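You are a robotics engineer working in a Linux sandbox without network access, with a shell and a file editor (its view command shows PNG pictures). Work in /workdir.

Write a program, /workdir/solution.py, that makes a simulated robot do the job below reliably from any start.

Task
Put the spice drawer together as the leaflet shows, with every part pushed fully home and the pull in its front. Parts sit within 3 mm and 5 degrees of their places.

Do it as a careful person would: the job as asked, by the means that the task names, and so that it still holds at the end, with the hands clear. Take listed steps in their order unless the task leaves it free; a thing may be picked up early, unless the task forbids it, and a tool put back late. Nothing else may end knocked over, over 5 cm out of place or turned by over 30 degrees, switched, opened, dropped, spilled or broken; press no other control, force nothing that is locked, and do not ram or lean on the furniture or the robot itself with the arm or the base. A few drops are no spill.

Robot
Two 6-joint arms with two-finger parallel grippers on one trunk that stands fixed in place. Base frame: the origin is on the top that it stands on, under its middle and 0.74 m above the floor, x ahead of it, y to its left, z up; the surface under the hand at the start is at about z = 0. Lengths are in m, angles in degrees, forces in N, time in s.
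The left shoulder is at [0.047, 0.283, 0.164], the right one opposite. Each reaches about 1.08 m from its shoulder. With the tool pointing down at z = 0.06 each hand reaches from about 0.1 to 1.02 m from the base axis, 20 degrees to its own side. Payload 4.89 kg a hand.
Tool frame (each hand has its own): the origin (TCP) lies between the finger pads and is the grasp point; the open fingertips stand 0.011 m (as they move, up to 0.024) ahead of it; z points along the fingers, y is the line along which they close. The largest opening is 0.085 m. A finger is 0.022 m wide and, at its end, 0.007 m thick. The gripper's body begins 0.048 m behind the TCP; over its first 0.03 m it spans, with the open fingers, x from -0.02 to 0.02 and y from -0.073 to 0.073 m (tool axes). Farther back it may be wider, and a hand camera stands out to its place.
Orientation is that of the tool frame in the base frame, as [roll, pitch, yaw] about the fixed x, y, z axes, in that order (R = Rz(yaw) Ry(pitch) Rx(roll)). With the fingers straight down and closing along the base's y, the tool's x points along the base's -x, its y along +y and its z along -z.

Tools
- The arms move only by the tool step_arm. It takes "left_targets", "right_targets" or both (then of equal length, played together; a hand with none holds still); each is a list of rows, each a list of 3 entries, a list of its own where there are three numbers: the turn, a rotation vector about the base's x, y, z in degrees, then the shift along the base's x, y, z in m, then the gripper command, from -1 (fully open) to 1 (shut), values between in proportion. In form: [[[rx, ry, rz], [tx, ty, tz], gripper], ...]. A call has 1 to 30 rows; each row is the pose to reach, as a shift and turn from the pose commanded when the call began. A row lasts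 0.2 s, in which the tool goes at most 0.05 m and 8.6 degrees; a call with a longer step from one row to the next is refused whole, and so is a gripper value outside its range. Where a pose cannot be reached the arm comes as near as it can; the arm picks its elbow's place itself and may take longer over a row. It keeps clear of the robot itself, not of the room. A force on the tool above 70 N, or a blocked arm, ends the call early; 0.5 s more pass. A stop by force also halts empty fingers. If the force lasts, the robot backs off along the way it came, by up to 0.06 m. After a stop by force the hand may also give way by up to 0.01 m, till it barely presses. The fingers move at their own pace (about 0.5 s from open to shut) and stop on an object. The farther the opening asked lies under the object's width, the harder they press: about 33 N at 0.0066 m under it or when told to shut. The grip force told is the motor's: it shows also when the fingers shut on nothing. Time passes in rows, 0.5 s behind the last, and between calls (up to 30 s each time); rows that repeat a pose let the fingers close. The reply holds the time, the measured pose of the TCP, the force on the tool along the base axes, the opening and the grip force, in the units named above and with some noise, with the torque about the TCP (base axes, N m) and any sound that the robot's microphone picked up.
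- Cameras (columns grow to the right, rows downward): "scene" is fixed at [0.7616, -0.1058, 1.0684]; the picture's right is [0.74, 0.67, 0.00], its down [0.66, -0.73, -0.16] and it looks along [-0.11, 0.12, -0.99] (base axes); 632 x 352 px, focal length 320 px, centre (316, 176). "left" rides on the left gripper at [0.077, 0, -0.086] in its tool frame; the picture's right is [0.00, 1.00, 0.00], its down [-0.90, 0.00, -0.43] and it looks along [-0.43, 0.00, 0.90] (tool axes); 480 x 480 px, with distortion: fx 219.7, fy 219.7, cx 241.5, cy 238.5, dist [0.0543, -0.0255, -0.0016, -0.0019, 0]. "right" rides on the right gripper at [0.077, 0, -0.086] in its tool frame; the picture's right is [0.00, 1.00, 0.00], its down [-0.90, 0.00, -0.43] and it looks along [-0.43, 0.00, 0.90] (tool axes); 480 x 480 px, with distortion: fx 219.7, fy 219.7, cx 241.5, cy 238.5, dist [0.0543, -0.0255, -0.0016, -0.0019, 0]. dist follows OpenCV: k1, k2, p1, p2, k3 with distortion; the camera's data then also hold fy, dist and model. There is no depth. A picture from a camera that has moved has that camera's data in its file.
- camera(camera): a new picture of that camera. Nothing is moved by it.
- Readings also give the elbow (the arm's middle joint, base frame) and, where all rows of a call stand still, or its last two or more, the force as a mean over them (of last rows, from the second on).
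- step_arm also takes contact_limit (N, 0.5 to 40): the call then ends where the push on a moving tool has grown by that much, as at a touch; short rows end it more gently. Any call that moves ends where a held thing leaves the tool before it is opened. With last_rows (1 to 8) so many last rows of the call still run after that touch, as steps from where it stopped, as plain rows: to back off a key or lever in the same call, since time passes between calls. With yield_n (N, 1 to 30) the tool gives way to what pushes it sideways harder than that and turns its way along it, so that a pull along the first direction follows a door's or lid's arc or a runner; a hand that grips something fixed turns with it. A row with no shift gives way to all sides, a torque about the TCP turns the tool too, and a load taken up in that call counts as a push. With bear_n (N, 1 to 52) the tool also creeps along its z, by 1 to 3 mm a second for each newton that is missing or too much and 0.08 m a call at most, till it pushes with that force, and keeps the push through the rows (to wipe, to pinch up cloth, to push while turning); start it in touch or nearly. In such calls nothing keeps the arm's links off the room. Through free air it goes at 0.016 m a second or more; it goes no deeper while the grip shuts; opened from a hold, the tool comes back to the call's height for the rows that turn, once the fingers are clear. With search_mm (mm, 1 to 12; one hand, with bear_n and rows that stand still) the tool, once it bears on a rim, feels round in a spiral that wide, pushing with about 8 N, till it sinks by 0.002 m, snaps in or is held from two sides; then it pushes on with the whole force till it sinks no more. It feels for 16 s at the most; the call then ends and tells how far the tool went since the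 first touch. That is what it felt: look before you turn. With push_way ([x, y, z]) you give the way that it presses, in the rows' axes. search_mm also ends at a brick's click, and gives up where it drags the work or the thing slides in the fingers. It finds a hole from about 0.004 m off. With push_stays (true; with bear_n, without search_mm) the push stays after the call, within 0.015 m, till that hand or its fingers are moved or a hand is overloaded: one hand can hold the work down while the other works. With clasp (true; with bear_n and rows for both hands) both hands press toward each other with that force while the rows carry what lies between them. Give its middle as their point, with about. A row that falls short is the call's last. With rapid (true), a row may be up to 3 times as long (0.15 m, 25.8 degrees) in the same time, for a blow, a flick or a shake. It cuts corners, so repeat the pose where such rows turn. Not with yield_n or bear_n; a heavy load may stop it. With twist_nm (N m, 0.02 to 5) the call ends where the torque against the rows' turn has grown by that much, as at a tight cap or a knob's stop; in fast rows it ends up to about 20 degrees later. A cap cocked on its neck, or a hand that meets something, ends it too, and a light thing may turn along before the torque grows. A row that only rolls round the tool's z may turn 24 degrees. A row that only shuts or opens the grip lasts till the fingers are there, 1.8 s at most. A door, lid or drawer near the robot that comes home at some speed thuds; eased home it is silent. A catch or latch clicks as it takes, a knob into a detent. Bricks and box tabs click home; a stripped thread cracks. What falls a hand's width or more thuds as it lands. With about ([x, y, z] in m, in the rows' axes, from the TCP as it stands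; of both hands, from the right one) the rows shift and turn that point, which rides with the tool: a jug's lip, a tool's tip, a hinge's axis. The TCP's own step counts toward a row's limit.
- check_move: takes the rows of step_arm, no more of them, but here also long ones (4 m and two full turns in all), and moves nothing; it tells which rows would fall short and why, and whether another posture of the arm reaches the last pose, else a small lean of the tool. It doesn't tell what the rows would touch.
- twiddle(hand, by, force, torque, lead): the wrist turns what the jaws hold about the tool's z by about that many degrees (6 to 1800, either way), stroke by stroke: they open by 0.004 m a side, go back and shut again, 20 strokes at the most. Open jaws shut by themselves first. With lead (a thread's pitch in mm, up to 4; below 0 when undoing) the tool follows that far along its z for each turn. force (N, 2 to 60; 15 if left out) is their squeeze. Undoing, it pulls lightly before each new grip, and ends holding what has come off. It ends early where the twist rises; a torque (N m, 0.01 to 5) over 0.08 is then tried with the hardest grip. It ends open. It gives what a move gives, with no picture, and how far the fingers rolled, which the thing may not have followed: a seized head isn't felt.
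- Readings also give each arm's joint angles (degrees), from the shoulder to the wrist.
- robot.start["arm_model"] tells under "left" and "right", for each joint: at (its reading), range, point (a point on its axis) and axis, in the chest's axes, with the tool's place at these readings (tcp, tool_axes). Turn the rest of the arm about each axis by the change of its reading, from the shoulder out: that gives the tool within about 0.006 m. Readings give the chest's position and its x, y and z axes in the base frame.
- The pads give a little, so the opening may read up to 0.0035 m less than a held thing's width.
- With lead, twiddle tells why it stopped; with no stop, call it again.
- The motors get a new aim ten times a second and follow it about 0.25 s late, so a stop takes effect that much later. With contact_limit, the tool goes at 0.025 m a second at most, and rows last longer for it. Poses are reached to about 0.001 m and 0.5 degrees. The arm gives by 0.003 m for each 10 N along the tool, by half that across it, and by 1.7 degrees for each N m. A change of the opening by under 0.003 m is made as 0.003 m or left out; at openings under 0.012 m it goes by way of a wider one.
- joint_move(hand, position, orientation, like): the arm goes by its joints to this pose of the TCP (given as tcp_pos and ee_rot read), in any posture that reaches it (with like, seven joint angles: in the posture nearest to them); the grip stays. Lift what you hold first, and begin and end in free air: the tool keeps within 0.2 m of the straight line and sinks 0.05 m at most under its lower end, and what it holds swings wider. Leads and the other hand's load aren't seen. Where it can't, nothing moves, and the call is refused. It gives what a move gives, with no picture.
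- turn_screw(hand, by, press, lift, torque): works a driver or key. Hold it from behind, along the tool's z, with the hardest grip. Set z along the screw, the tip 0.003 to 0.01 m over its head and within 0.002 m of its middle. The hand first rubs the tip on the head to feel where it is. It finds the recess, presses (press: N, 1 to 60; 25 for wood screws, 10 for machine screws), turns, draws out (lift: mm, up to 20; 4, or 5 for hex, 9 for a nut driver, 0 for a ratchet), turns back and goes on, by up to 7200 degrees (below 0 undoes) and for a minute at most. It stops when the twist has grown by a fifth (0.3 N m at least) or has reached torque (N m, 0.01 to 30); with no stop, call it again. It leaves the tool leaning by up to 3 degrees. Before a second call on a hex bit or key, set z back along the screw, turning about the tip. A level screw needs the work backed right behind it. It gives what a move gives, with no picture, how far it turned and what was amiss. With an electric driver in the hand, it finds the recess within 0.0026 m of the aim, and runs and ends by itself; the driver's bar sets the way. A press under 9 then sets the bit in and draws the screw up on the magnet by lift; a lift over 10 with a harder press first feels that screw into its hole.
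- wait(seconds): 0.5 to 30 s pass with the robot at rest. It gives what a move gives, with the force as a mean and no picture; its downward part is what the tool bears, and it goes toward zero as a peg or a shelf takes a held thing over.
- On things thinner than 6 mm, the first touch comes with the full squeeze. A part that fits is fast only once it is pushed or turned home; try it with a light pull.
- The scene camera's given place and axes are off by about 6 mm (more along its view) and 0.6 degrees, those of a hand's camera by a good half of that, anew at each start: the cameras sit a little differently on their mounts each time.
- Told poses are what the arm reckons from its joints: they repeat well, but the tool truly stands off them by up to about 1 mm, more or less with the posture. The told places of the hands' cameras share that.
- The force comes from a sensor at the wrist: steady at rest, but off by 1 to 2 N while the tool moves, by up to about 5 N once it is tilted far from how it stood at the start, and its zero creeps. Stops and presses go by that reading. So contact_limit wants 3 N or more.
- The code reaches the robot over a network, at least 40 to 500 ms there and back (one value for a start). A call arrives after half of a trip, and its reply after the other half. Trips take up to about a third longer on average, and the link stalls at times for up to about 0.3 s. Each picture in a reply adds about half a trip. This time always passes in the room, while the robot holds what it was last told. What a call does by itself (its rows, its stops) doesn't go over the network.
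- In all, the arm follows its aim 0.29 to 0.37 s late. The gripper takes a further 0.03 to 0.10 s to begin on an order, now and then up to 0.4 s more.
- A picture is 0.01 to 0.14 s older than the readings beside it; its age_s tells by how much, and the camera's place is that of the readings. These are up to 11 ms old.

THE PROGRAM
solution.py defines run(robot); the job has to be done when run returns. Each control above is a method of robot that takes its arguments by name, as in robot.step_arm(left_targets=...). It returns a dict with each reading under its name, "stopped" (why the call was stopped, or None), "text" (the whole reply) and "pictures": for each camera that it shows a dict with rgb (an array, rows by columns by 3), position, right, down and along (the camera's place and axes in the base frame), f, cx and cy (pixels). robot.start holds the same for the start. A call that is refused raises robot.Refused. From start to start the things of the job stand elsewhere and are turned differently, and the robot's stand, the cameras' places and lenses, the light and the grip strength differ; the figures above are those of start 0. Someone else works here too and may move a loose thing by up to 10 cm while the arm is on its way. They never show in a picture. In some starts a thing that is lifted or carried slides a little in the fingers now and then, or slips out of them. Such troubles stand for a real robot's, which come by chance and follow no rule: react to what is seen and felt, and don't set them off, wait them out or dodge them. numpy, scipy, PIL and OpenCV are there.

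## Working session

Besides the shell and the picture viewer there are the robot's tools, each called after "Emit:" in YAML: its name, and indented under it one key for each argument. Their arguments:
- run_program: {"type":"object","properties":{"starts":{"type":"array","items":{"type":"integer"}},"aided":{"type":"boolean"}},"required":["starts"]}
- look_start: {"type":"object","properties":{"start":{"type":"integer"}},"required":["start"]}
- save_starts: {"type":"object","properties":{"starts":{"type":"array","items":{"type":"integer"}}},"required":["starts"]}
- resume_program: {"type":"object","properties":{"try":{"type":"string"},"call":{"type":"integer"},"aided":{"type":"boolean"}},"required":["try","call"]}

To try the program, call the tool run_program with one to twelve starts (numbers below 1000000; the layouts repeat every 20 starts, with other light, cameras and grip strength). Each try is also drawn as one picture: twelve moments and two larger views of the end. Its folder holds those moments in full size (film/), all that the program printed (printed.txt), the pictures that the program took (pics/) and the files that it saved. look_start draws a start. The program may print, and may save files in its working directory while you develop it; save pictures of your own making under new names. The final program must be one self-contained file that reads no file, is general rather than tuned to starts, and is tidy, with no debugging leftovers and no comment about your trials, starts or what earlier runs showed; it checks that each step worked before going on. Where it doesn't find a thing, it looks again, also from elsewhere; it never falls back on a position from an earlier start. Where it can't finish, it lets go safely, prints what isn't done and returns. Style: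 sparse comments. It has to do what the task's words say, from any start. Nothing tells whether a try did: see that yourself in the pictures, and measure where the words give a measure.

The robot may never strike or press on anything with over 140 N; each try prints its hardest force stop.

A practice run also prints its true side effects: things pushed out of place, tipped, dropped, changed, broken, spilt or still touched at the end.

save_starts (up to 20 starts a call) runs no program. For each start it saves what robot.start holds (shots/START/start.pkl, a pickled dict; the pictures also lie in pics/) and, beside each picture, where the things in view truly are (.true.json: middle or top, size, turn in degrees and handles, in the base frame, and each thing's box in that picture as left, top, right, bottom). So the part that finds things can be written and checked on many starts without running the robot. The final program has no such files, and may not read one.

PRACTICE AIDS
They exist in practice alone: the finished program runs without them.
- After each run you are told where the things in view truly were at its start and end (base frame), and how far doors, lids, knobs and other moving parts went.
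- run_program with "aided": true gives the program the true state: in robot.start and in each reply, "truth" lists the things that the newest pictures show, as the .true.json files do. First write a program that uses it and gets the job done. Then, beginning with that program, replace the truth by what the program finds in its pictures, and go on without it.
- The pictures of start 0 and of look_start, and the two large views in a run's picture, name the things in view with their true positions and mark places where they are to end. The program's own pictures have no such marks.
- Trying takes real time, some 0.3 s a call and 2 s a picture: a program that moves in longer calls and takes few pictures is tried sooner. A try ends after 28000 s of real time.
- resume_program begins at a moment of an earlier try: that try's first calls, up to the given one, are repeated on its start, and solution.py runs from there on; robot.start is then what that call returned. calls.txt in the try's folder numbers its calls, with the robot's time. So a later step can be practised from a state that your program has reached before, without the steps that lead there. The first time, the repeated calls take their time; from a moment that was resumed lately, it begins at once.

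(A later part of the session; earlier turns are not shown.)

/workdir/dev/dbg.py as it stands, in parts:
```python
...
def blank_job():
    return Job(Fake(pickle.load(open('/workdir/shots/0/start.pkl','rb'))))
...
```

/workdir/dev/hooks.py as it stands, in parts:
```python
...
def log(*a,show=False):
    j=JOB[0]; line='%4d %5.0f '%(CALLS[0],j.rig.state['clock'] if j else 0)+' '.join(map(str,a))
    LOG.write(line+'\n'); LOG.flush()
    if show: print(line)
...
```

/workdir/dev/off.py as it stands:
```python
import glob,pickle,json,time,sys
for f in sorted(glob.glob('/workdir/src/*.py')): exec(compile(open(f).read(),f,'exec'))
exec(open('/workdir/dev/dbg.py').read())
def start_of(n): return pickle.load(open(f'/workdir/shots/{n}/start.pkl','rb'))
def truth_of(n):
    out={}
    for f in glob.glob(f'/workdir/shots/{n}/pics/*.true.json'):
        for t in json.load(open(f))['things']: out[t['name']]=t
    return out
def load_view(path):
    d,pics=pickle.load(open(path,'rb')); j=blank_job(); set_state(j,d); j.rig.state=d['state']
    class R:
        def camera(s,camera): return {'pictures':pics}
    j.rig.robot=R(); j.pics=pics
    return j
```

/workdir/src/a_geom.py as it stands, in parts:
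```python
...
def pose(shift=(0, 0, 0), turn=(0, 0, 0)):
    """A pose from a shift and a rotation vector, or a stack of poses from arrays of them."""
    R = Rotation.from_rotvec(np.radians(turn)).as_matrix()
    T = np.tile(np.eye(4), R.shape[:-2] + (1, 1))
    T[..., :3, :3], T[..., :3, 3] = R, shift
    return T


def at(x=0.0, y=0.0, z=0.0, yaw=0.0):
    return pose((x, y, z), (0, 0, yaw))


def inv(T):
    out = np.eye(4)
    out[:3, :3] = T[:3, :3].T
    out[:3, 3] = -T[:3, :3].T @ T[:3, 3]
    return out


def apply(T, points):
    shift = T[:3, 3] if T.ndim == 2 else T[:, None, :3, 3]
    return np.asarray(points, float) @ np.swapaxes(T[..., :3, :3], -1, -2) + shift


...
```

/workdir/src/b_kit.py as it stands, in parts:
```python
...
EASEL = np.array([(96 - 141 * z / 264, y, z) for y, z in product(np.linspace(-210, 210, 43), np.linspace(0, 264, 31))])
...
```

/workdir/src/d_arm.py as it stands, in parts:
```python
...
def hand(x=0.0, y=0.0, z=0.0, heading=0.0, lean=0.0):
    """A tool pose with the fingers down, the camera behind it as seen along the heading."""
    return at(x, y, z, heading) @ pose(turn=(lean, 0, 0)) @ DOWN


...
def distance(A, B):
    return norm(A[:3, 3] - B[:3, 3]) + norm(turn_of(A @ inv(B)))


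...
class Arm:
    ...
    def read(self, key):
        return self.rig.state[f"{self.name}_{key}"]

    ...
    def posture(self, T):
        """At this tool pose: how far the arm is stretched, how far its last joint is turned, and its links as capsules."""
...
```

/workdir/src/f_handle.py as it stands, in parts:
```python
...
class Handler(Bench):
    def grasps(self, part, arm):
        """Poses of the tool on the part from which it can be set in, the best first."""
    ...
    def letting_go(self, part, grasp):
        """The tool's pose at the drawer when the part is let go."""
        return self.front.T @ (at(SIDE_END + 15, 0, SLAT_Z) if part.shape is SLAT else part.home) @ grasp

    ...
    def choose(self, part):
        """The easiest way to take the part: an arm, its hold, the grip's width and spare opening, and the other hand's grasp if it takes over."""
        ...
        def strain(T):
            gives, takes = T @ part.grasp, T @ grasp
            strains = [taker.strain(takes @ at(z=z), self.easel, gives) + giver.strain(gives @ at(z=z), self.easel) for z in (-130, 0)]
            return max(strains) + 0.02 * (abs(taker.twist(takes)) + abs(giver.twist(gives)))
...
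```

```bash
cd /workdir && cat > dev/t_leaf8.py <<'EOF'
exec(open('dev/off.py').read())
j=blank_job()
for r in sys.argv[1:]:
    print(r, sum('TRUE' in l for l in open(r+'/log.txt')),[l.strip() for l in open(r+'/log.txt') if 'TRUE spice drawer leaflet' in l])
    for f in sorted(glob.glob(r+'/v???.pkl'))[:]:
        d,_=pickle.load(open(f,'rb')); j.rig.state=d['state']; L=d['leaflet']
        t=cKDTree(apply(L,np.array([(-96+52*z/264,y,z) for y in np.linspace(-210,210,85) for z in np.linspace(0,264,61)]))); s=cKDTree(apply(L,EASEL))
        for a,m in zip(j.arms,d['arms']):
            a.foot=m[5]; links=a.posture(a.pose)[2][:2]
            c=[round(t.query(np.linspace(p,q,20))[0].min()-rr) for p,q,rr in links]
            if min(c)<-3: print('  ',f[-8:],d['state']['clock'],a.name,a.pose[:3,3],c,[round(s.query(np.linspace(p,q,20))[0].min()-rr) for p,q,rr in links],'cap',apply(inv(L),links[0][1]),'elbow',apply(inv(L),links[1][1]))
EOF
python3 dev/t_leaf8.py runs/042_start112 runs/037_start72 runs/047_start119| cut -c1-170
```

```text
runs/042_start112 76 ['32    98 TRUE spice drawer leaflet [188. 112. 133.] yaw 94.0 tilt 0']
   v001.pkl 26.5 left [495.8 267.7 165.2] [-13, 4] [45, 22] cap [-123.86  163.91  164.  ] elbow [-108.46  180.78  588.86]
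   v002.pkl 31.2 left [486.  267.8 165. ] [-13, 5] [45, 24] cap [-123.91  163.93  164.  ] elbow [-116.52  182.72  588.99]
   v003.pkl 34.7 left [505.1  95.2 110.1] [-4, 16] [52, 15] cap [-138.06  168.05  164.  ] elbow [-48.7  158.57 579.87]
   v004.pkl 39.6 left [495.9 177.4 175.1] [-4, 18] [52, 31] cap [-139.12  168.42  164.  ] elbow [-105.93  177.97  588.07]
   v005.pkl 48.6 left [329.5 239.9 639.7] [-11, 8] [47, 41] cap [-127.8   164.92  164.  ] elbow [-181.75  200.1   584.57]
   v006.pkl 53.4 left [329.4 239.9 639.7] [-11, 8] [47, 41] cap [-127.81  164.92  164.  ] elbow [-181.83  200.13  584.56]
   v007.pkl 56.7 left [329.4 240.  639.8] [-11, 8] [47, 41] cap [-127.76  164.91  164.  ] elbow [-181.75  200.08  584.56]
   v008.pkl 61.5 left [329.4 239.9 639.8] [-11, 8] [47, 41] cap [-127.81  164.92  164.  ] elbow [-181.73  200.1   584.57]
   v009.pkl 82.9 left [329.5 239.8 639.7] [-7, 11] [50, 44] cap [-130.91  167.93  164.  ] elbow [-185.06  202.71  584.57]
   v010.pkl 102.9 left [500.3 295.2 175.1] [-25, -13] [35, 11] cap [-102.72  163.26  164.  ] elbow [-116.61  184.34  588.72]
   v011.pkl 107.7 left [490.5 294.6 174.9] [-25, -13] [35, 12] cap [-102.57  163.25  164.  ] elbow [-125.83  185.    588.28]
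   v012.pkl 111.1 left [511.1 114.7 150.1] [-12, 4] [46, 11] cap [-122.94  166.08  164.  ] elbow [-67.24 175.03 585.71]
   v014.pkl 124.8 left [330.1 240.2 639.9] [-7, 11] [50, 44] cap [-130.62  167.86  164.  ] elbow [-183.9   202.29  584.71]
   v015.pkl 129.6 left [330.1 240.1 639.9] [-7, 11] [50, 44] cap [-130.67  167.87  164.  ] elbow [-183.89  202.3   584.72]
   v016.pkl 133.0 left [330.  240.2 639.9] [-7, 11] [50, 44] cap [-130.62  167.86  164.  ] elbow [-183.99  202.31  584.7 ]
   v017.pkl 137.7 left [330.1 240.1 639.9] [-7, 11] [50, 44] cap [-130.67  167.87  164.  ] elbow [-183.89  202.3   584.72]
   v020.pkl 219.9 left [450.5 180.7 191.8] [-39, -28] [22, 11] cap [-84.67 162.96 164.  ] elbow [-177.32  179.21  578.94]
   v021.pkl 238.4 left [450.3 180.8 191.8] [-39, -29] [22, 11] cap [-84.63 162.96 164.  ] elbow [-177.76  179.17  578.84]
   v022.pkl 246.9 left [329.6 239.9 639.9] [-7, 11] [50, 44] cap [-130.88  167.93  164.  ] elbow [-185.31  202.76  584.53]
   v023.pkl 266.0 left [500.7 294.7 175. ] [-25, -13] [35, 10] cap [-102.61  163.25  164.  ] elbow [-115.82  184.27  588.75]
   v024.pkl 270.8 left [490.9 294.7 174.7] [-25, -13] [35, 12] cap [-102.39  163.23  164.  ] elbow [-124.97  184.91  588.32]
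   v025.pkl 274.2 left [510.9 115.4 150.6] [-12, 4] [46, 11] cap [-122.66  166.02  164.  ] elbow [-66.91 175.06 585.71]
   v027.pkl 287.8 left [329.7 239.5 639.4] [-6, 11] [50, 44] cap [-131.01  167.96  164.  ] elbow [-184.64  202.64  584.65]
   v028.pkl 292.6 left [329.7 239.5 639.4] [-6, 11] [50, 44] cap [-131.01  167.96  164.  ] elbow [-184.64  202.64  584.65]
   v029.pkl 295.9 left [329.6 239.6 639.4] [-6, 11] [50, 44] cap [-130.96  167.95  164.  ] elbow [-184.73  202.64  584.63]
   v030.pkl 300.7 left [329.6 239.6 639.4] [-6, 11] [50, 44] cap [-130.96  167.95  164.  ] elbow [-184.73  202.64  584.63]
   v031.pkl 344.4 left [458.7 157.1 148.8] [-26, -14] [34, 11] cap [-101.79  163.19  164.  ] elbow [-122.79  184.67  588.41]
   v032.pkl 352.8 left [329.4 239.7 639.7] [-6, 11] [51, 44] cap [-131.15  167.99  164.  ] elbow [-184.54  202.67  584.68]
   v033.pkl 366.9 left [511.6  71.2 162.2] [-9, 8] [49, 13] cap [-127.32  167.04  164.  ] elbow [-63.67 172.59 584.65]
   v034.pkl 385.4 left [511.6  71.2 162.2] [-9, 8] [49, 13] cap [-127.32  167.04  164.  ] elbow [-63.67 172.59 584.65]
   v036.pkl 416.6 left [500.8 295.2 175.3] [-25, -13] [35, 10] cap [-102.28  163.23  164.  ] elbow [-114.82  184.17  588.77]
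   v037.pkl 421.3 left [491.  294.8 174.7] [-25, -13] [35, 12] cap [-102.81  163.27  164.  ] elbow [-124.88  184.97  588.34]
   v038.pkl 424.7 left [510.8 115.4 150.1] [-12, 4] [46, 11] cap [-122.44  165.97  164.  ] elbow [-66.74 175.1  585.71]
   v040.pkl 438.3 left [329.7 239.6 639.6] [-7, 11] [50, 44] cap [-130.71  167.88  164.  ] elbow [-184.02  202.35  584.71]
   v041.pkl 443.1 left [329.7 239.6 639.6] [-7, 11] [50, 44] cap [-130.71  167.88  164.  ] elbow [-184.02  202.35  584.71]
   v042.pkl 446.5 left [329.7 239.5 639.6] [-7, 11] [50, 44] cap [-130.76  167.89  164.  ] elbow [-184.    202.37  584.71]
   v043.pkl 451.2 left [329.7 239.6 639.6] [-7, 11] [50, 44] cap [-130.71  167.88  164.  ] elbow [-184.02  202.35  584.71]
   v044.pkl 477.3 left [459.1 157.4 149.4] [-26, -14] [34, 11] cap [-101.67  163.19  164.  ] elbow [-122.92  184.66  588.4 ]
   v046.pkl 498.2 left [500.5 294.9 175.3] [-25, -13] [35, 10] cap [-102.53  163.25  164.  ] elbow [-116.16  184.29  588.73]
   v047.pkl 502.9 left [490.9 294.7 174.8] [-25, -13] [35, 12] cap [-102.39  163.23  164.  ] elbow [-125.02  184.91  588.31]
   v048.pkl 506.3 left [510.7 115.4 150.4] [-12, 4] [46, 11] cap [-122.42  165.97  164.  ] elbow [-66.74 175.1  585.71]
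   v050.pkl 520.0 left [329.9 240.2 640.2] [-7, 11] [50, 43] cap [-130.6   167.85  164.  ] elbow [-183.26  202.11  584.81]
   v051.pkl 524.8 left [329.9 240.2 640.2] [-7, 11] [50, 43] cap [-130.6   167.85  164.  ] elbow [-183.26  202.11  584.81]
   v052.pkl 528.2 left [329.9 240.3 640.2] [-7, 11] [50, 43] cap [-130.55  167.84  164.  ] elbow [-183.27  202.1   584.8 ]
   v053.pkl 533.0 left [329.9 240.2 640.2] [-7, 11] [50, 43] cap [-130.6   167.85  164.  ] elbow [-183.26  202.11  584.81]
   v054.pkl 552.6 left [458.5 156.9 149.2] [-26, -14] [34, 12] cap [-102.03  163.21  164.  ] elbow [-123.74  184.77  588.37]
   v055.pkl 586.1 left [501.  294.5 174.5] [-25, -13] [35, 10] cap [-102.69  163.26  164.  ] elbow [-114.24  184.16  588.8 ]
   v056.pkl 590.9 left [491.  295.2 174.7] [-25, -13] [35, 12] cap [-102.67  163.26  164.  ] elbow [-125.22  184.97  588.32]
   v057.pkl 594.2 left [510.5 114.9 150. ] [-12, 4] [46, 11] cap [-122.76  166.04  164.  ] elbow [-67.42 175.13 585.76]
   v059.pkl 610.2 left [330.  239.6 639.4] [-6, 11] [51, 44] cap [-131.4   168.06  164.  ] elbow [-184.77  202.83  584.68]
   v060.pkl 615.0 left [330.1 239.7 639.5] [-6, 11] [51, 44] cap [-131.34  168.04  164.  ] elbow [-184.6   202.76  584.69]
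   v061.pkl 618.4 left [330.  239.8 639.5] [-6, 11] [51, 44] cap [-131.29  168.03  164.  ] elbow [-184.69  202.77  584.67]
   v062.pkl 623.1 left [330.  239.7 639.5] [-6, 11] [51, 44] cap [-131.35  168.05  164.  ] elbow [-184.68  202.79  584.68]
   v063.pkl 645.0 left [459.1 156.8 148.8] [-25, -14] [35, 12] cap [-102.22  163.22  164.  ] elbow [-122.94  184.74  588.42]
   v064.pkl 656.1 left [329.5 240.3 639.7] [-7, 11] [50, 44] cap [-130.65  167.87  164.  ] elbow [-185.11  202.61  584.54]
   v065.pkl 665.8 left [500.3 294.8 174.7] [-25, -13] [35, 10] cap [-102.27  163.23  164.  ] elbow [-115.71  184.23  588.74]
   v066.pkl 670.6 left [490.9 295.3 174.7] [-25, -13] [35, 12] cap [-102.33  163.23  164.  ] elbow [-124.27  184.85  588.35]
   v067.pkl 674.0 left [510.9 115.4 149.9] [-12, 4] [46, 11] cap [-122.57  166.    164.  ] elbow [-66.86 175.08 585.71]
   v069.pkl 687.7 left [329.9 240.5 639.6] [-7, 11] [50, 43] cap [-130.41  167.8   164.  ] elbow [-183.36  202.06  584.77]
   v070.pkl 692.4 left [329.9 240.4 639.6] [-7, 11] [50, 43] cap [-130.46  167.82  164.  ] elbow [-183.35  202.08  584.78]
   v071.pkl 695.8 left [329.9 240.5 639.6] [-7, 11] [50, 43] cap [-130.41  167.8   164.  ] elbow [-183.36  202.06  584.77]
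   v072.pkl 700.5 left [329.9 240.4 639.6] [-7, 11] [50, 43] cap [-130.46  167.82  164.  ] elbow [-183.35  202.08  584.78]
   v073.pkl 744.6 left [458.8 157.2 149. ] [-26, -14] [34, 11] cap [-101.79  163.19  164.  ] elbow [-123.61  184.72  588.37]
   v074.pkl 779.6 left [501.  295.1 175.3] [-26, -14] [35, 10] cap [-102.17  163.22  164.  ] elbow [-114.26  184.12  588.78]
   v075.pkl 784.4 left [491.  295.4 174.9] [-25, -13] [35, 12] cap [-102.29  163.23  164.  ] elbow [-124.27  184.84  588.35]
   v076.pkl 787.7 left [511.1 115.1 150. ] [-12, 4] [46, 11] cap [-122.67  166.02  164.  ] elbow [-66.8  175.03 585.69]
   v078.pkl 803.6 left [330.2 239.8 639.7] [-7, 11] [50, 43] cap [-130.56  167.84  164.  ] elbow [-183.53  202.17  584.76]
   v079.pkl 808.4 left [330.2 239.7 639.7] [-7, 11] [50, 44] cap [-130.61  167.86  164.  ] elbow [-183.52  202.19  584.77]
   v080.pkl 811.8 left [330.2 239.8 639.7] [-7, 11] [50, 43] cap [-130.56  167.84  164.  ] elbow [-183.53  202.17  584.76]
   v081.pkl 816.6 left [330.2 239.7 639.7] [-7, 11] [50, 44] cap [-130.61  167.86  164.  ] elbow [-183.52  202.19  584.77]
   v082.pkl 838.6 left [459.  158.3 149.4] [-26, -14] [34, 11] cap [-101.57  163.18  164.  ] elbow [-122.98  184.65  588.39]
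   v083.pkl 870.5 left [500.6 295.2 175. ] [-25, -13] [35, 10] cap [-102.43  163.24  164.  ] elbow [-114.88  184.19  588.77]
   v084.pkl 875.2 left [491.  295.4 174.6] [-25, -13] [35, 12] cap [-102.59  163.25  164.  ] elbow [-124.82  184.93  588.34]
   v085.pkl 878.7 left [511.1 114.9 150.1] [-12, 4] [46, 11] cap [-122.59  166.    164.  ] elbow [-66.41 174.98 585.65]
   v087.pkl 894.6 left [329.8 240.4 639.8] [-7, 11] [50, 44] cap [-130.54  167.84  164.  ] elbow [-184.27  202.35  584.65]
   v088.pkl 899.4 left [329.7 240.4 639.9] [-7, 11] [50, 44] cap [-130.55  167.84  164.  ] elbow [-184.25  202.35  584.65]
   v089.pkl 902.8 left [329.7 240.6 639.9] [-7, 11] [50, 44] cap [-130.44  167.81  164.  ] elbow [-184.27  202.31  584.64]
   v090.pkl 907.6 left [329.7 240.4 639.9] [-7, 11] [50, 44] cap [-130.55  167.84  164.  ] elbow [-184.25  202.35  584.65]
   v091.pkl 943.4 left [458.5 157.8 149. ] [-26, -14] [34, 11] cap [-101.7   163.19  164.  ] elbow [-124.34  184.76  588.32]
   v098.pkl 1057.0 left [500.8 294.7 174.9] [-25, -13] [35, 10] cap [-102.46  163.24  164.  ] elbow [-114.63  184.17  588.78]
   v099.pkl 1061.8 left [491.4 294.9 174.6] [-25, -13] [35, 12] cap [-102.63  163.25  164.  ] elbow [-124.41  184.9   588.36]
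   v100.pkl 1065.2 left [510.7 115.  150.4] [-12, 4] [46, 11] cap [-122.58  166.    164.  ] elbow [-67.09 175.12 585.74]
   v102.pkl 1078.9 left [330.  240.3 640.2] [-7, 11] [50, 44] cap [-130.57  167.85  164.  ] elbow [-183.71  202.22  584.74]
   v103.pkl 1083.6 left [330.  240.3 640.2] [-7, 11] [50, 44] cap [-130.57  167.85  164.  ] elbow [-183.71  202.22  584.74]
   v104.pkl 1087.0 left [330.  240.4 640.2] [-7, 11] [50, 43] cap [-130.52  167.83  164.  ] elbow [-183.72  202.2   584.73]
   v105.pkl 1091.8 left [330.  240.3 640.2] [-7, 11] [50, 44] cap [-130.57  167.85  164.  ] elbow [-183.71  202.22  584.74]
   v106.pkl 1116.1 left [433.  160.4 164.1] [-27, -15] [33, 20] cap [-100.39  163.1   164.  ] elbow [-167.43  187.1   583.47]
   v107.pkl 1126.9 left [330.  240.2 640. ] [-7, 10] [50, 43] cap [-130.19  167.75  164.  ] elbow [-184.03  202.15  584.65]
   v108.pkl 1136.6 left [500.6 295.1 175. ] [-25, -13] [35, 10] cap [-102.62  163.25  164.  ] elbow [-115.58  184.25  588.75]
   v109.pkl 1141.3 left [491.2 295.1 174.8] [-25, -13] [35, 12] cap [-102.39  163.24  164.  ] elbow [-125.06  184.91  588.31]
   v110.pkl 1144.7 left [510.8 115.  149.8] [-12, 4] [46, 11] cap [-122.72  166.03  164.  ] elbow [-67.03 175.06 585.71]
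   v112.pkl 1158.6 left [329.9 239.8 639.8] [-6, 11] [51, 44] cap [-131.27  168.03  164.  ] elbow [-183.97  202.57  584.78]
   v113.pkl 1163.3 left [329.9 239.8 639.8] [-6, 11] [51, 44] cap [-131.27  168.03  164.  ] elbow [-183.97  202.57  584.78]
   v114.pkl 1166.7 left [329.9 239.8 639.8] [-6, 11] [51, 44] cap [-131.27  168.03  164.  ] elbow [-183.97  202.57  584.78]
   v115.pkl 1171.5 left [329.9 239.8 639.8] [-6, 11] [51, 44] cap [-131.27  168.03  164.  ] elbow [-183.97  202.57  584.78]
   v116.pkl 1215.6 left [465.2 158.  148.8] [-26, -14] [34, 9] cap [-101.46  163.17  164.  ] elbow [-115.36  184.13  588.73]
   v124.pkl 1308.3 left [500.6 294.5 174.7] [-25, -13] [35, 10] cap [-102.98  163.28  164.  ] elbow [-115.44  184.28  588.77]
   v125.pkl 1313.2 left [491.  294.6 174.8] [-25, -13] [35, 12] cap [-102.57  163.25  164.  ] elbow [-125.61  184.98  588.29]
   v126.pkl 1316.6 left [510.6 114.9 149.8] [-12, 4] [46, 11] cap [-122.87  166.06  164.  ] elbow [-67.19 175.04 585.72]
   v128.pkl 1330.3 left [329.7 240.  639.9] [-7, 11] [50, 43] cap [-130.68  167.87  164.  ] elbow [-183.18  202.13  584.83]
   v129.pkl 1335.0 left [329.7 239.9 640. ] [-7, 11] [50, 43] cap [-130.73  167.89  164.  ] elbow [-183.07  202.12  584.85]
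   v130.pkl 1338.4 left [329.7 239.9 640. ] [-7, 11] [50, 43] cap [-130.73  167.89  164.  ] elbow [-183.07  202.12  584.85]
   v131.pkl 1343.2 left [329.7 239.9 640. ] [-7, 11] [50, 43] cap [-130.73  167.89  164.  ] elbow [-183.07  202.12  584.85]
   v132.pkl 1379.0 left [441.  155.3 148.9] [-25, -13] [35, 16] cap [-102.74  163.26  164.  ] elbow [-144.52  186.41  586.78]
   v135.pkl 1434.7 left [500.7 295.1 175.2] [-25, -13] [35, 10] cap [-102.31  163.23  164.  ] elbow [-115.56  184.22  588.75]
   v136.pkl 1439.5 left [491.1 294.5 174.8] [-25, -13] [35, 12] cap [-102.62  163.25  164.  ] elbow [-124.82  184.93  588.34]
   v137.pkl 1442.8 left [510.9 115.1 150.8] [-12, 4] [46, 11] cap [-122.8   166.05  164.  ] elbow [-67.76 175.18 585.8 ]
   v139.pkl 1458.7 left [329.6 239.5 640.1] [-6, 11] [50, 44] cap [-131.02  167.96  164.  ] elbow [-184.05  202.49  584.74]
   v140.pkl 1463.5 left [329.6 239.5 640.1] [-6, 11] [50, 44] cap [-131.02  167.96  164.  ] elbow [-184.05  202.49  584.74]
   v141.pkl 1466.9 left [329.6 239.5 640.1] [-6, 11] [50, 44] cap [-131.02  167.96  164.  ] elbow [-184.05  202.49  584.74]
   v142.pkl 1471.7 left [329.5 239.4 640.1] [-6, 11] [51, 44] cap [-131.07  167.98  164.  ] elbow [-184.12  202.53  584.73]
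   v143.pkl 1515.3 left [448.8 153.  134.5] [-25, -12] [35, 11] cap [-103.43  163.31  164.  ] elbow [-117.3   184.46  588.72]
   v145.pkl 1536.3 left [501.2 294.7 174.8] [-25, -13] [35, 10] cap [-102.3   163.23  164.  ] elbow [-115.19  184.2   588.76]
   v146.pkl 1541.0 left [491.4 294.9 174.7] [-25, -13] [35, 12] cap [-102.32  163.23  164.  ] elbow [-123.76  184.81  588.38]
   v147.pkl 1544.5 left [510.6 115.3 150.4] [-12, 4] [46, 11] cap [-122.58  166.    164.  ] elbow [-66.89 175.08 585.71]
   v149.pkl 1558.2 left [330.2 239.6 639.9] [-7, 11] [50, 43] cap [-130.84  167.92  164.  ] elbow [-182.73  202.07  584.91]
   v150.pkl 1563.0 left [330.2 239.7 640. ] [-7, 11] [50, 43] cap [-130.79  167.9   164.  ] elbow [-182.64  202.03  584.92]
   v151.pkl 1566.3 left [330.2 239.6 640. ] [-7, 11] [50, 43] cap [-130.84  167.92  164.  ] elbow [-182.63  202.05  584.93]
   v152.pkl 1571.1 left [330.2 239.7 640. ] [-7, 11] [50, 43] cap [-130.79  167.9   164.  ] elbow [-182.64  202.03  584.92]
   v153.pkl 1611.5 left [448.6 153.2 134.6] [-25, -13] [35, 11] cap [-103.34  163.31  164.  ] elbow [-117.52  184.47  588.71]
   v154.pkl 1645.0 left [500.8 294.6 175. ] [-25, -13] [35, 10] cap [-102.65  163.25  164.  ] elbow [-114.69  184.19  588.78]
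   v155.pkl 1649.8 left [490.9 295.1 174.8] [-25, -13] [35, 12] cap [-102.7   163.26  164.  ] elbow [-125.03  184.96  588.33]
   v156.pkl 1653.2 left [511.4 115.1 150.6] [-12, 4] [46, 11] cap [-122.61  166.01  164.  ] elbow [-66.2  174.93 585.62]
   v158.pkl 1666.9 left [329.8 239.9 639.3] [-6, 11] [50, 44] cap [-131.04  167.97  164.  ] elbow [-185.13  202.78  584.58]
   v159.pkl 1671.7 left [329.8 239.8 639.4] [-6, 11] [51, 44] cap [-131.1   167.98  164.  ] elbow [-185.03  202.78  584.6 ]
   v160.pkl 1675.1 left [329.8 239.8 639.4] [-6, 11] [51, 44] cap [-131.1   167.98  164.  ] elbow [-185.03  202.78  584.6 ]
   v161.pkl 1680.0 left [329.7 239.8 639.4] [-6, 11] [51, 44] cap [-131.1   167.98  164.  ] elbow [-185.11  202.8   584.59]
   v162.pkl 1723.7 left [449.1 153.  134. ] [-25, -12] [35, 11] cap [-103.42  163.31  164.  ] elbow [-116.1   184.37  588.76]
runs/037_start72 15 []
   v001.pkl 109.3 left [498.7 294.1 175. ] [-25, -14] [34, 10] cap [-102.43  165.63  164.1 ] elbow [-116.85  186.84  588.8 ]
   v002.pkl 113.9 left [489.  293.8 174.5] [-26, -14] [34, 12] cap [-102.17  165.61  164.1 ] elbow [-126.5   187.56  588.31]
   v003.pkl 117.1 left [510.  114.3 149.9] [-12, 4] [46, 11] cap [-122.44  168.52  164.1 ] elbow [-67.27 177.35 585.89]
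   v005.pkl 130.4 left [329.6 240.1 639.7] [-6, 11] [50, 44] cap [-130.63  170.47  164.1 ] elbow [-184.55  205.55  584.68]
   v006.pkl 135.1 left [329.6 240.1 639.7] [-6, 11] [50, 44] cap [-130.63  170.47  164.1 ] elbow [-184.55  205.55  584.68]
   v007.pkl 138.3 left [329.6 240.1 639.7] [-6, 11] [50, 44] cap [-130.63  170.47  164.1 ] elbow [-184.55  205.55  584.68]
   v008.pkl 142.9 left [329.6 240.1 639.7] [-6, 11] [50, 44] cap [-130.63  170.47  164.1 ] elbow [-184.55  205.55  584.68]
   v009.pkl 176.7 left [329.7 240.1 639.7] [-6, 11] [50, 44] cap [-130.62  170.47  164.1 ] elbow [-184.47  205.52  584.69]
   v010.pkl 186.4 left [498.8 294.3 175.2] [-26, -14] [34, 10] cap [-102.2   165.61  164.1 ] elbow [-117.52  186.87  588.76]
   v011.pkl 191.0 left [489.1 293.9 174.7] [-26, -14] [34, 12] cap [-102.13  165.61  164.1 ] elbow [-126.5   187.56  588.3 ]
   v012.pkl 194.3 left [509.9 114.4 150.3] [-12, 4] [46, 11] cap [-122.63  168.56  164.1 ] elbow [-67.59 177.36 585.9 ]
   v014.pkl 207.6 left [330.5 239.7 639.9] [-7, 10] [50, 43] cap [-130.08  170.33  164.1 ] elbow [-183.29  204.99  584.8 ]
   v015.pkl 212.2 left [330.5 239.7 639.9] [-7, 10] [50, 43] cap [-130.08  170.33  164.1 ] elbow [-183.29  204.99  584.8 ]
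   v016.pkl 215.4 left [330.5 239.7 640. ] [-7, 10] [50, 43] cap [-130.08  170.33  164.1 ] elbow [-183.19  204.96  584.82]
   v017.pkl 220.1 left [330.4 239.7 639.9] [-7, 10] [50, 43] cap [-130.09  170.33  164.1 ] elbow [-183.37  205.01  584.79]
   v022.pkl 281.2 left [330.  240.5 639.5] [-7, 10] [50, 43] cap [-130.14  170.34  164.1 ] elbow [-184.02  205.21  584.7 ]
   v023.pkl 285.9 left [329.9 240.5 639.5] [-7, 10] [50, 43] cap [-130.15  170.34  164.1 ] elbow [-184.1   205.23  584.69]
   v024.pkl 289.1 left [330.  240.5 639.5] [-7, 10] [50, 43] cap [-130.14  170.34  164.1 ] elbow [-184.02  205.21  584.7 ]
   v025.pkl 293.8 left [329.9 240.5 639.5] [-7, 10] [50, 43] cap [-130.15  170.34  164.1 ] elbow [-184.1   205.23  584.69]
   v026.pkl 326.6 left [329.9 240.4 639.5] [-7, 10] [50, 43] cap [-130.2   170.36  164.1 ] elbow [-184.09  205.25  584.7 ]
   v027.pkl 342.5 left [449.6 233.7 207.1] [-58, -47] [3, -9] cap [-62.82 167.48 164.1 ] elbow [-150.14  172.58  580.48]
   v028.pkl 351.2 left [449.4 233.8 207.1] [-58, -47] [3, -9] cap [-62.73 167.49 164.1 ] elbow [-150.58  172.45  580.37]
   v029.pkl 368.1 left [449.4 233.8 207.2] [-58, -47] [3, -9] cap [-62.73 167.49 164.1 ] elbow [-150.63  172.44  580.36]
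   v030.pkl 376.4 left [329.7 240.2 639.7] [-7, 10] [50, 43] cap [-130.14  170.34  164.1 ] elbow [-184.63  205.37  584.61]
   v031.pkl 390.0 left [500.3  98.  177. ] [-16, -1] [43, 11] cap [-116.69  167.42  164.1 ] elbow [-78.84 181.21 587.66]
   v032.pkl 403.3 left [500.4  97.9 177. ] [-16, -1] [43, 11] cap [-116.72  167.43  164.1 ] elbow [-78.73 181.18 587.65]
   v033.pkl 420.4 left [500.4  97.8 177. ] [-16, -1] [43, 11] cap [-116.76  167.43  164.1 ] elbow [-78.71 181.17 587.64]
runs/047_start119 51 ['53   151 TRUE spice drawer leaflet [230. -41. 133.] yaw 82.0 tilt 0']
   v005.pkl 51.0 right [ 551.9 -324.1  165.4] [-13, 11] [38, 13] cap [ -95.39 -245.76  164.1 ] elbow [ -46.01 -254.57  586.6 ]
   v006.pkl 56.1 right [ 541.8 -324.2  164.6] [-12, 11] [39, 15] cap [ -95.65 -245.82  164.1 ] elbow [ -54.92 -256.63  587.48]
   v010.pkl 110.8 right [ 529.7 -130.4  176.9] [-13, 12] [37, 16] cap [ -92.97 -247.16  164.1 ] elbow [ -56.44 -259.07  587.83]
   v011.pkl 131.2 right [ 529.6 -130.4  177. ] [-13, 12] [37, 16] cap [ -92.97 -247.16  164.1 ] elbow [ -56.6  -259.11  587.84]
   v013.pkl 156.0 right [ 560.5 -247.2  161.8] [-26, 3] [4, 3] cap [ -53.36 -242.95  164.1 ] elbow [ -11.84 -263.8   587.03]
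   v014.pkl 175.7 right [ 560.5 -247.2  161.8] [-26, 3] [4, 3] cap [ -53.36 -242.95  164.1 ] elbow [ -11.84 -263.8   587.03]
   v017.pkl 212.5 right [ 541.1 -406.1   90.9] [-25, 4] [3, 3] cap [ -52.06 -242.98  164.1 ] elbow [   9.33 -264.75  584.55]
   v023.pkl 315.1 right [ 627.2 -406.3   91.1] [-27, 3] [7, 3] cap [ -57.9  -242.92  164.1 ] elbow [  79.34 -261.78  566.39]
   v028.pkl 400.7 right [ 456.2 -405.6   90.7] [-21, 3] [-3, 4] cap [ -43.34 -243.47  164.1 ] elbow [ -68.94 -261.39  588.42]
   v034.pkl 493.9 right [ 452.9 -220.3  179.1] [-27, 3] [10, 15] cap [ -61.12 -242.98  164.1 ] elbow [-147.59 -265.47  580.08]
   v035.pkl 510.2 right [ 452.8 -220.3  179.1] [-27, 3] [10, 15] cap [ -61.11 -242.98  164.1 ] elbow [-147.7  -265.46  580.06]
   v041.pkl 568.2 right [ 550.8 -325.1  165.3] [-13, 11] [36, 13] cap [ -92.41 -247.03  164.1 ] elbow [ -43.97 -256.29  586.7 ]
   v042.pkl 573.3 right [ 541.  -324.7  164.8] [-13, 11] [36, 15] cap [ -92.42 -247.03  164.1 ] elbow [ -52.95 -258.37  587.58]
   v045.pkl 626.5 right [ 452.9 -220.9  179.1] [-27, 3] [9, 14] cap [ -60.69 -242.97  164.1 ] elbow [-147.76 -265.23  579.97]
   v047.pkl 653.9 right [ 495.5 -197.9  183.8] [-27, 3] [14, 11] cap [ -66.31 -243.21  164.1 ] elbow [ -98.89 -265.26  587.75]
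   v048.pkl 673.8 right [ 495.4 -197.9  183.8] [-27, 3] [14, 11] cap [ -66.31 -243.21  164.1 ] elbow [ -98.99 -265.26  587.74]
   v050.pkl 700.3 right [ 499.9 -213.2  194.3] [-27, 3] [15, 13] cap [ -67.26 -243.27  164.1 ] elbow [-111.48 -266.31  586.64]
   v051.pkl 717.6 right [ 500.  -213.2  194.3] [-27, 3] [15, 13] cap [ -67.27 -243.27  164.1 ] elbow [-111.37 -266.31  586.65]
   v052.pkl 734.4 right [ 500.8 -211.6  194.2] [-26, 3] [15, 13] cap [ -68.24 -243.34  164.1 ] elbow [-110.77 -266.54  586.8 ]
   v053.pkl 750.2 right [ 500.8 -211.6  194.2] [-26, 3] [15, 13] cap [ -68.24 -243.34  164.1 ] elbow [-110.77 -266.54  586.8 ]
   v054.pkl 764.6 right [ 500.3 -211.9  194.2] [-26, 3] [15, 13] cap [ -67.95 -243.32  164.1 ] elbow [-111.29 -266.5   586.72]
   v055.pkl 773.9 right [ 500.2 -211.9  194.2] [-26, 3] [15, 13] cap [ -67.95 -243.32  164.1 ] elbow [-111.4  -266.51  586.71]
   v056.pkl 785.9 right [ 500.2 -211.9  194.2] [-26, 3] [15, 13] cap [ -67.95 -243.32  164.1 ] elbow [-111.4  -266.51  586.71]
   v057.pkl 802.7 right [ 501.7 -211.6  194.1] [-26, 3] [15, 13] cap [ -68.06 -243.33  164.1 ] elbow [-110.46 -266.47  586.82]
   v058.pkl 818.5 right [ 501.7 -211.6  194.1] [-26, 3] [15, 13] cap [ -68.05 -243.33  164.1 ] elbow [-110.29 -266.46  586.84]
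   v059.pkl 832.8 right [ 501.8 -212.3  194.2] [-26, 3] [15, 13] cap [ -67.89 -243.32  164.1 ] elbow [-109.84 -266.38  586.87]
   v060.pkl 841.9 right [ 501.9 -212.3  194.2] [-26, 3] [15, 13] cap [ -67.9  -243.32  164.1 ] elbow [-109.74 -266.37  586.88]
   v061.pkl 853.9 right [ 501.9 -212.2  194.2] [-26, 3] [15, 13] cap [ -67.94 -243.32  164.1 ] elbow [-109.74 -266.38  586.88]
   v062.pkl 870.8 right [ 500.8 -212.   194.5] [-26, 3] [15, 13] cap [ -67.88 -243.32  164.1 ] elbow [-109.68 -266.36  586.88]
   v063.pkl 886.6 right [ 500.8 -212.   194.5] [-26, 3] [15, 13] cap [ -67.88 -243.32  164.1 ] elbow [-109.68 -266.36  586.88]
   v064.pkl 900.9 right [ 501.7 -211.7  194. ] [-26, 3] [15, 13] cap [ -67.96 -243.32  164.1 ] elbow [-109.22 -266.35  586.94]
   v065.pkl 910.7 right [ 501.8 -211.6  194. ] [-26, 3] [15, 13] cap [ -68.01 -243.33  164.1 ] elbow [-109.11 -266.36  586.95]
   v066.pkl 928.3 right [ 501.8 -211.6  194. ] [-26, 3] [15, 13] cap [ -68.01 -243.33  164.1 ] elbow [-109.11 -266.36  586.95]
   v067.pkl 943.0 right [ 500.2 -211.9  194. ] [-26, 3] [15, 13] cap [ -67.93 -243.32  164.1 ] elbow [-110.91 -266.47  586.76]
   v068.pkl 952.3 right [ 500.1 -212.   194. ] [-26, 3] [15, 13] cap [ -67.75 -243.31  164.1 ] elbow [-111.1  -266.43  586.72]
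   v069.pkl 964.2 right [ 500.1 -212.   194. ] [-26, 3] [15, 13] cap [ -67.89 -243.32  164.1 ] elbow [-111.19 -266.47  586.73]
   v070.pkl 981.0 right [ 500.7 -211.8  194.1] [-26, 3] [15, 13] cap [ -67.87 -243.32  164.1 ] elbow [-110.59 -266.43  586.79]
   v071.pkl 997.0 right [ 500.8 -211.8  194.1] [-26, 3] [15, 13] cap [ -67.88 -243.32  164.1 ] elbow [-110.48 -266.42  586.8 ]
   v080.pkl 1107.4 right [ 500.4 -211.4  194.2] [-26, 3] [16, 13] cap [ -68.43 -243.36  164.1 ] elbow [-111.2  -266.63  586.78]
   v081.pkl 1116.4 right [ 500.5 -211.4  194.2] [-26, 3] [16, 13] cap [ -68.43 -243.36  164.1 ] elbow [-111.09 -266.62  586.79]
   v082.pkl 1128.4 right [ 500.5 -211.3  194.3] [-26, 3] [16, 13] cap [ -68.47 -243.36  164.1 ] elbow [-111.15 -266.64  586.78]
```

```bash
cd /workdir && cat dev/t_choice.py | head -50; python3 -c "
import pickle; d=pickle.load(open('dev/layouts.pkl','rb')); print(type(d), len(d), d[0] if isinstance(d,(list,dict)) else '')"
```

```text
exec(open('/workdir/dev/off.py').read())
L=pickle.load(open('/workdir/dev/layouts.pkl','rb'))
j=load_view('/workdir/runs/032_start52/v009.pkl'); rel=[inv(j.board.T)@p.T for p in j.parts]
for n in range(20):
    j.board.T,j.leaflet.T=L[n]; j.easel=cKDTree(apply(j.leaflet.T,EASEL))
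    for p,T in zip(j.parts,rel): p.T=j.board.T@T
    out=[]; t=time.time()
    for p in j.parts[1:]:
        a,g,w,f=j.choose(p); k=int(np.argmin([distance(g,G) for G in j.grasps(p,a)]))
        s='%s%s %2.0f/%2.0f'%(a.name[0],k or ' ',a.strain(p.T@g,j.easel),j.fitting_strain(a,p,g))
        if p in (j.slats[0],j.pull):
            B=inv(j.front.T)@j.bracing(a.other,p,g); s+=' (%.0f,%.0f)'%tuple(-np.degrees(np.arcsin(B[:2,2])))
        out.append(s)
    print('%2d'%n,' | '.join(out),'%.0fs'%(time.time()-t))
<class 'dict'> 20 (array([[  1.,   0.,   0., 552.],
       [  0.,   1.,   0.,  48.],
       [  0.,   0.,   1.,   0.],
       [  0.,   0.,   0.,   1.]]), array([[ 9.81493734e-01,  1.91494254e-01,  0.00000000e+00,
         2.12000000e+02],
       [-1.91494254e-01,  9.81493734e-01,  0.00000000e+00,
         1.33920000e+02],
       [ 0.00000000e+00,  0.00000000e+00,  1.00000000e+00,
         0.00000000e+00],
       [ 0.00000000e+00,  0.00000000e+00,  0.00000000e+00,
         1.00000000e+00]]))
```

```bash
cd /workdir && cat > dev/t_rear.py <<'EOF'
exec(open('/workdir/dev/off.py').read())
L=pickle.load(open('/workdir/dev/layouts.pkl','rb'))
j=load_view('/workdir/runs/046_start84/v009.pkl'); rel=[inv(j.board.T)@p.T for p in j.parts]
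REAR=np.array([(-50,y,z) for y in np.linspace(-210,210,43) for z in np.linspace(100,230,14)])
W=dict(sR=(36,57,72,108,40),sL=(36,-57,72,108,40),slat=(-110,0,101,100,35),back=(-45,0,101,110,35),long=(-5,0,80,115,40),short=(35,0,101,110,35),pull=(125,0,75,85,40),sq=(15,0,75,130,30))
for n in range(20):
  lines=[]
  for rear in (0,1):
    j.board.T,j.leaflet.T=L[n]; j.easel=cKDTree(apply(j.leaflet.T,np.vstack([EASEL,REAR]) if rear else EASEL)); full=cKDTree(apply(j.leaflet.T,np.vstack([EASEL,REAR])))
    for p,T in zip(j.parts,rel): p.T=j.board.T@T; p.stand=p.T
    out=[]
    for p in j.parts[1:]:
        a,g,w,sp,f=j.choose(p); k=int(np.argmin([distance(g,G) for G in j.grasps(p,a)]))
        out.append('%s%s%.0f'%(a.name[0],'_kKQq'[k],max(a.strain(p.T@g,full),a.strain(j.letting_go(p,g),full))))
    for arm in j.arms:
        s=arm.side; o=[]
        for T in (hand(0, 250 * s, 175, 90 * s), hand(-10, 250 * s, 175), hand(10, 70 * s, 150, 0, -30 * s), hand(0, 130 * s, 175, -90 * s)):
            leaning = [j.board.T @ pose((0, 290 * s, 0), (lean * s, 0, 0)) @ at(y=-290 * s) @ T for lean in (0, 10, 20)]
            k=int(np.argmin([arm.strain(T,j.easel) for T in leaning])); o.append('%d:%.0f'%(k,arm.strain(leaning[k],full)) if arm.strain(leaning[k],full)>0 or k else '.')
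        out.append('T'+arm.name[0]+' '+' '.join(o))
        for name,(x,y,aside,z,lean) in W.items():
            poses = [j.front.T @ at(x + 30, y, z + 15 * k, 3 * k * s) @ hand(-30 - 25 * k, (aside + 10 * k) * s, 0, 0, -lean * s) for k in range(8)]
            k=int(np.argmin([arm.strain(T,j.easel) for T in poses])); st=arm.strain(poses[k],full)
            if k or st>0: out.append('%s%d:%.0f'%(name,k,st))
    lines.append(' '.join(out))
  if lines[0]!=lines[1]: print(n,lines[0]); print(n,lines[1])
EOF
python3 dev/t_rear.py
```

```text
1 l_0 r_0 r_0 r_0 r_0 l_5 l_6 l_3 lk11 Tl . . . . sR3:2 sL1:0 long1:0 short2:0 pull4:0 Tr . . . .
1 l_0 r_0 r_0 r_0 r_0 l_5 lk0 l_3 lk11 Tl . . . . sR6:0 sL1:0 long1:0 short2:0 pull4:0 Tr . . . .
12 r_0 r_0 l_0 r_0 l_0 r_0 r_0 r_0 r_0 Tl 0:22 0:22 0:8 . sR5:35 sL3:5 slat1:27 back2:22 long3:21 short4:21 pull6:14 sq2:11 Tr . . . .
12 r_0 r_0 l_0 r_0 l_0 r_0 r_0 r_0 r_0 Tl 2:0 2:0 1:0 . sR7:28 sL5:0 slat7:1 back7:7 long7:7 short7:10 pull7:10 sq7:0 Tr . . . .
16 l_0 r_0 r_0 r_0 r_0 l_3 l_4 l_0 l_0 Tl . . . . sR0:3 Tr . . . .
16 l_0 r_0 r_0 r_0 r_0 l_3 l_4 l_0 l_0 Tl . . . . sR7:0 Tr . . . .
19 l_0 l_0 r_36 r_35 r_35 l_0 l_0 l_0 l_0 Tl . . . . Tr 1:13 1:13 1:3 . sR4:12 sL3:36 slat7:35 back3:33 long4:32 short5:31 pull7:22 sq3:21
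19 l_0 l_0 r_36 r_35 r_35 l_0 l_0 l_0 l_0 Tl . . . . Tr 2:0 2:0 2:1 . sR7:0 sL0:35 slat0:34 back7:31 long7:27 short7:27 pull7:22 sq7:11
```

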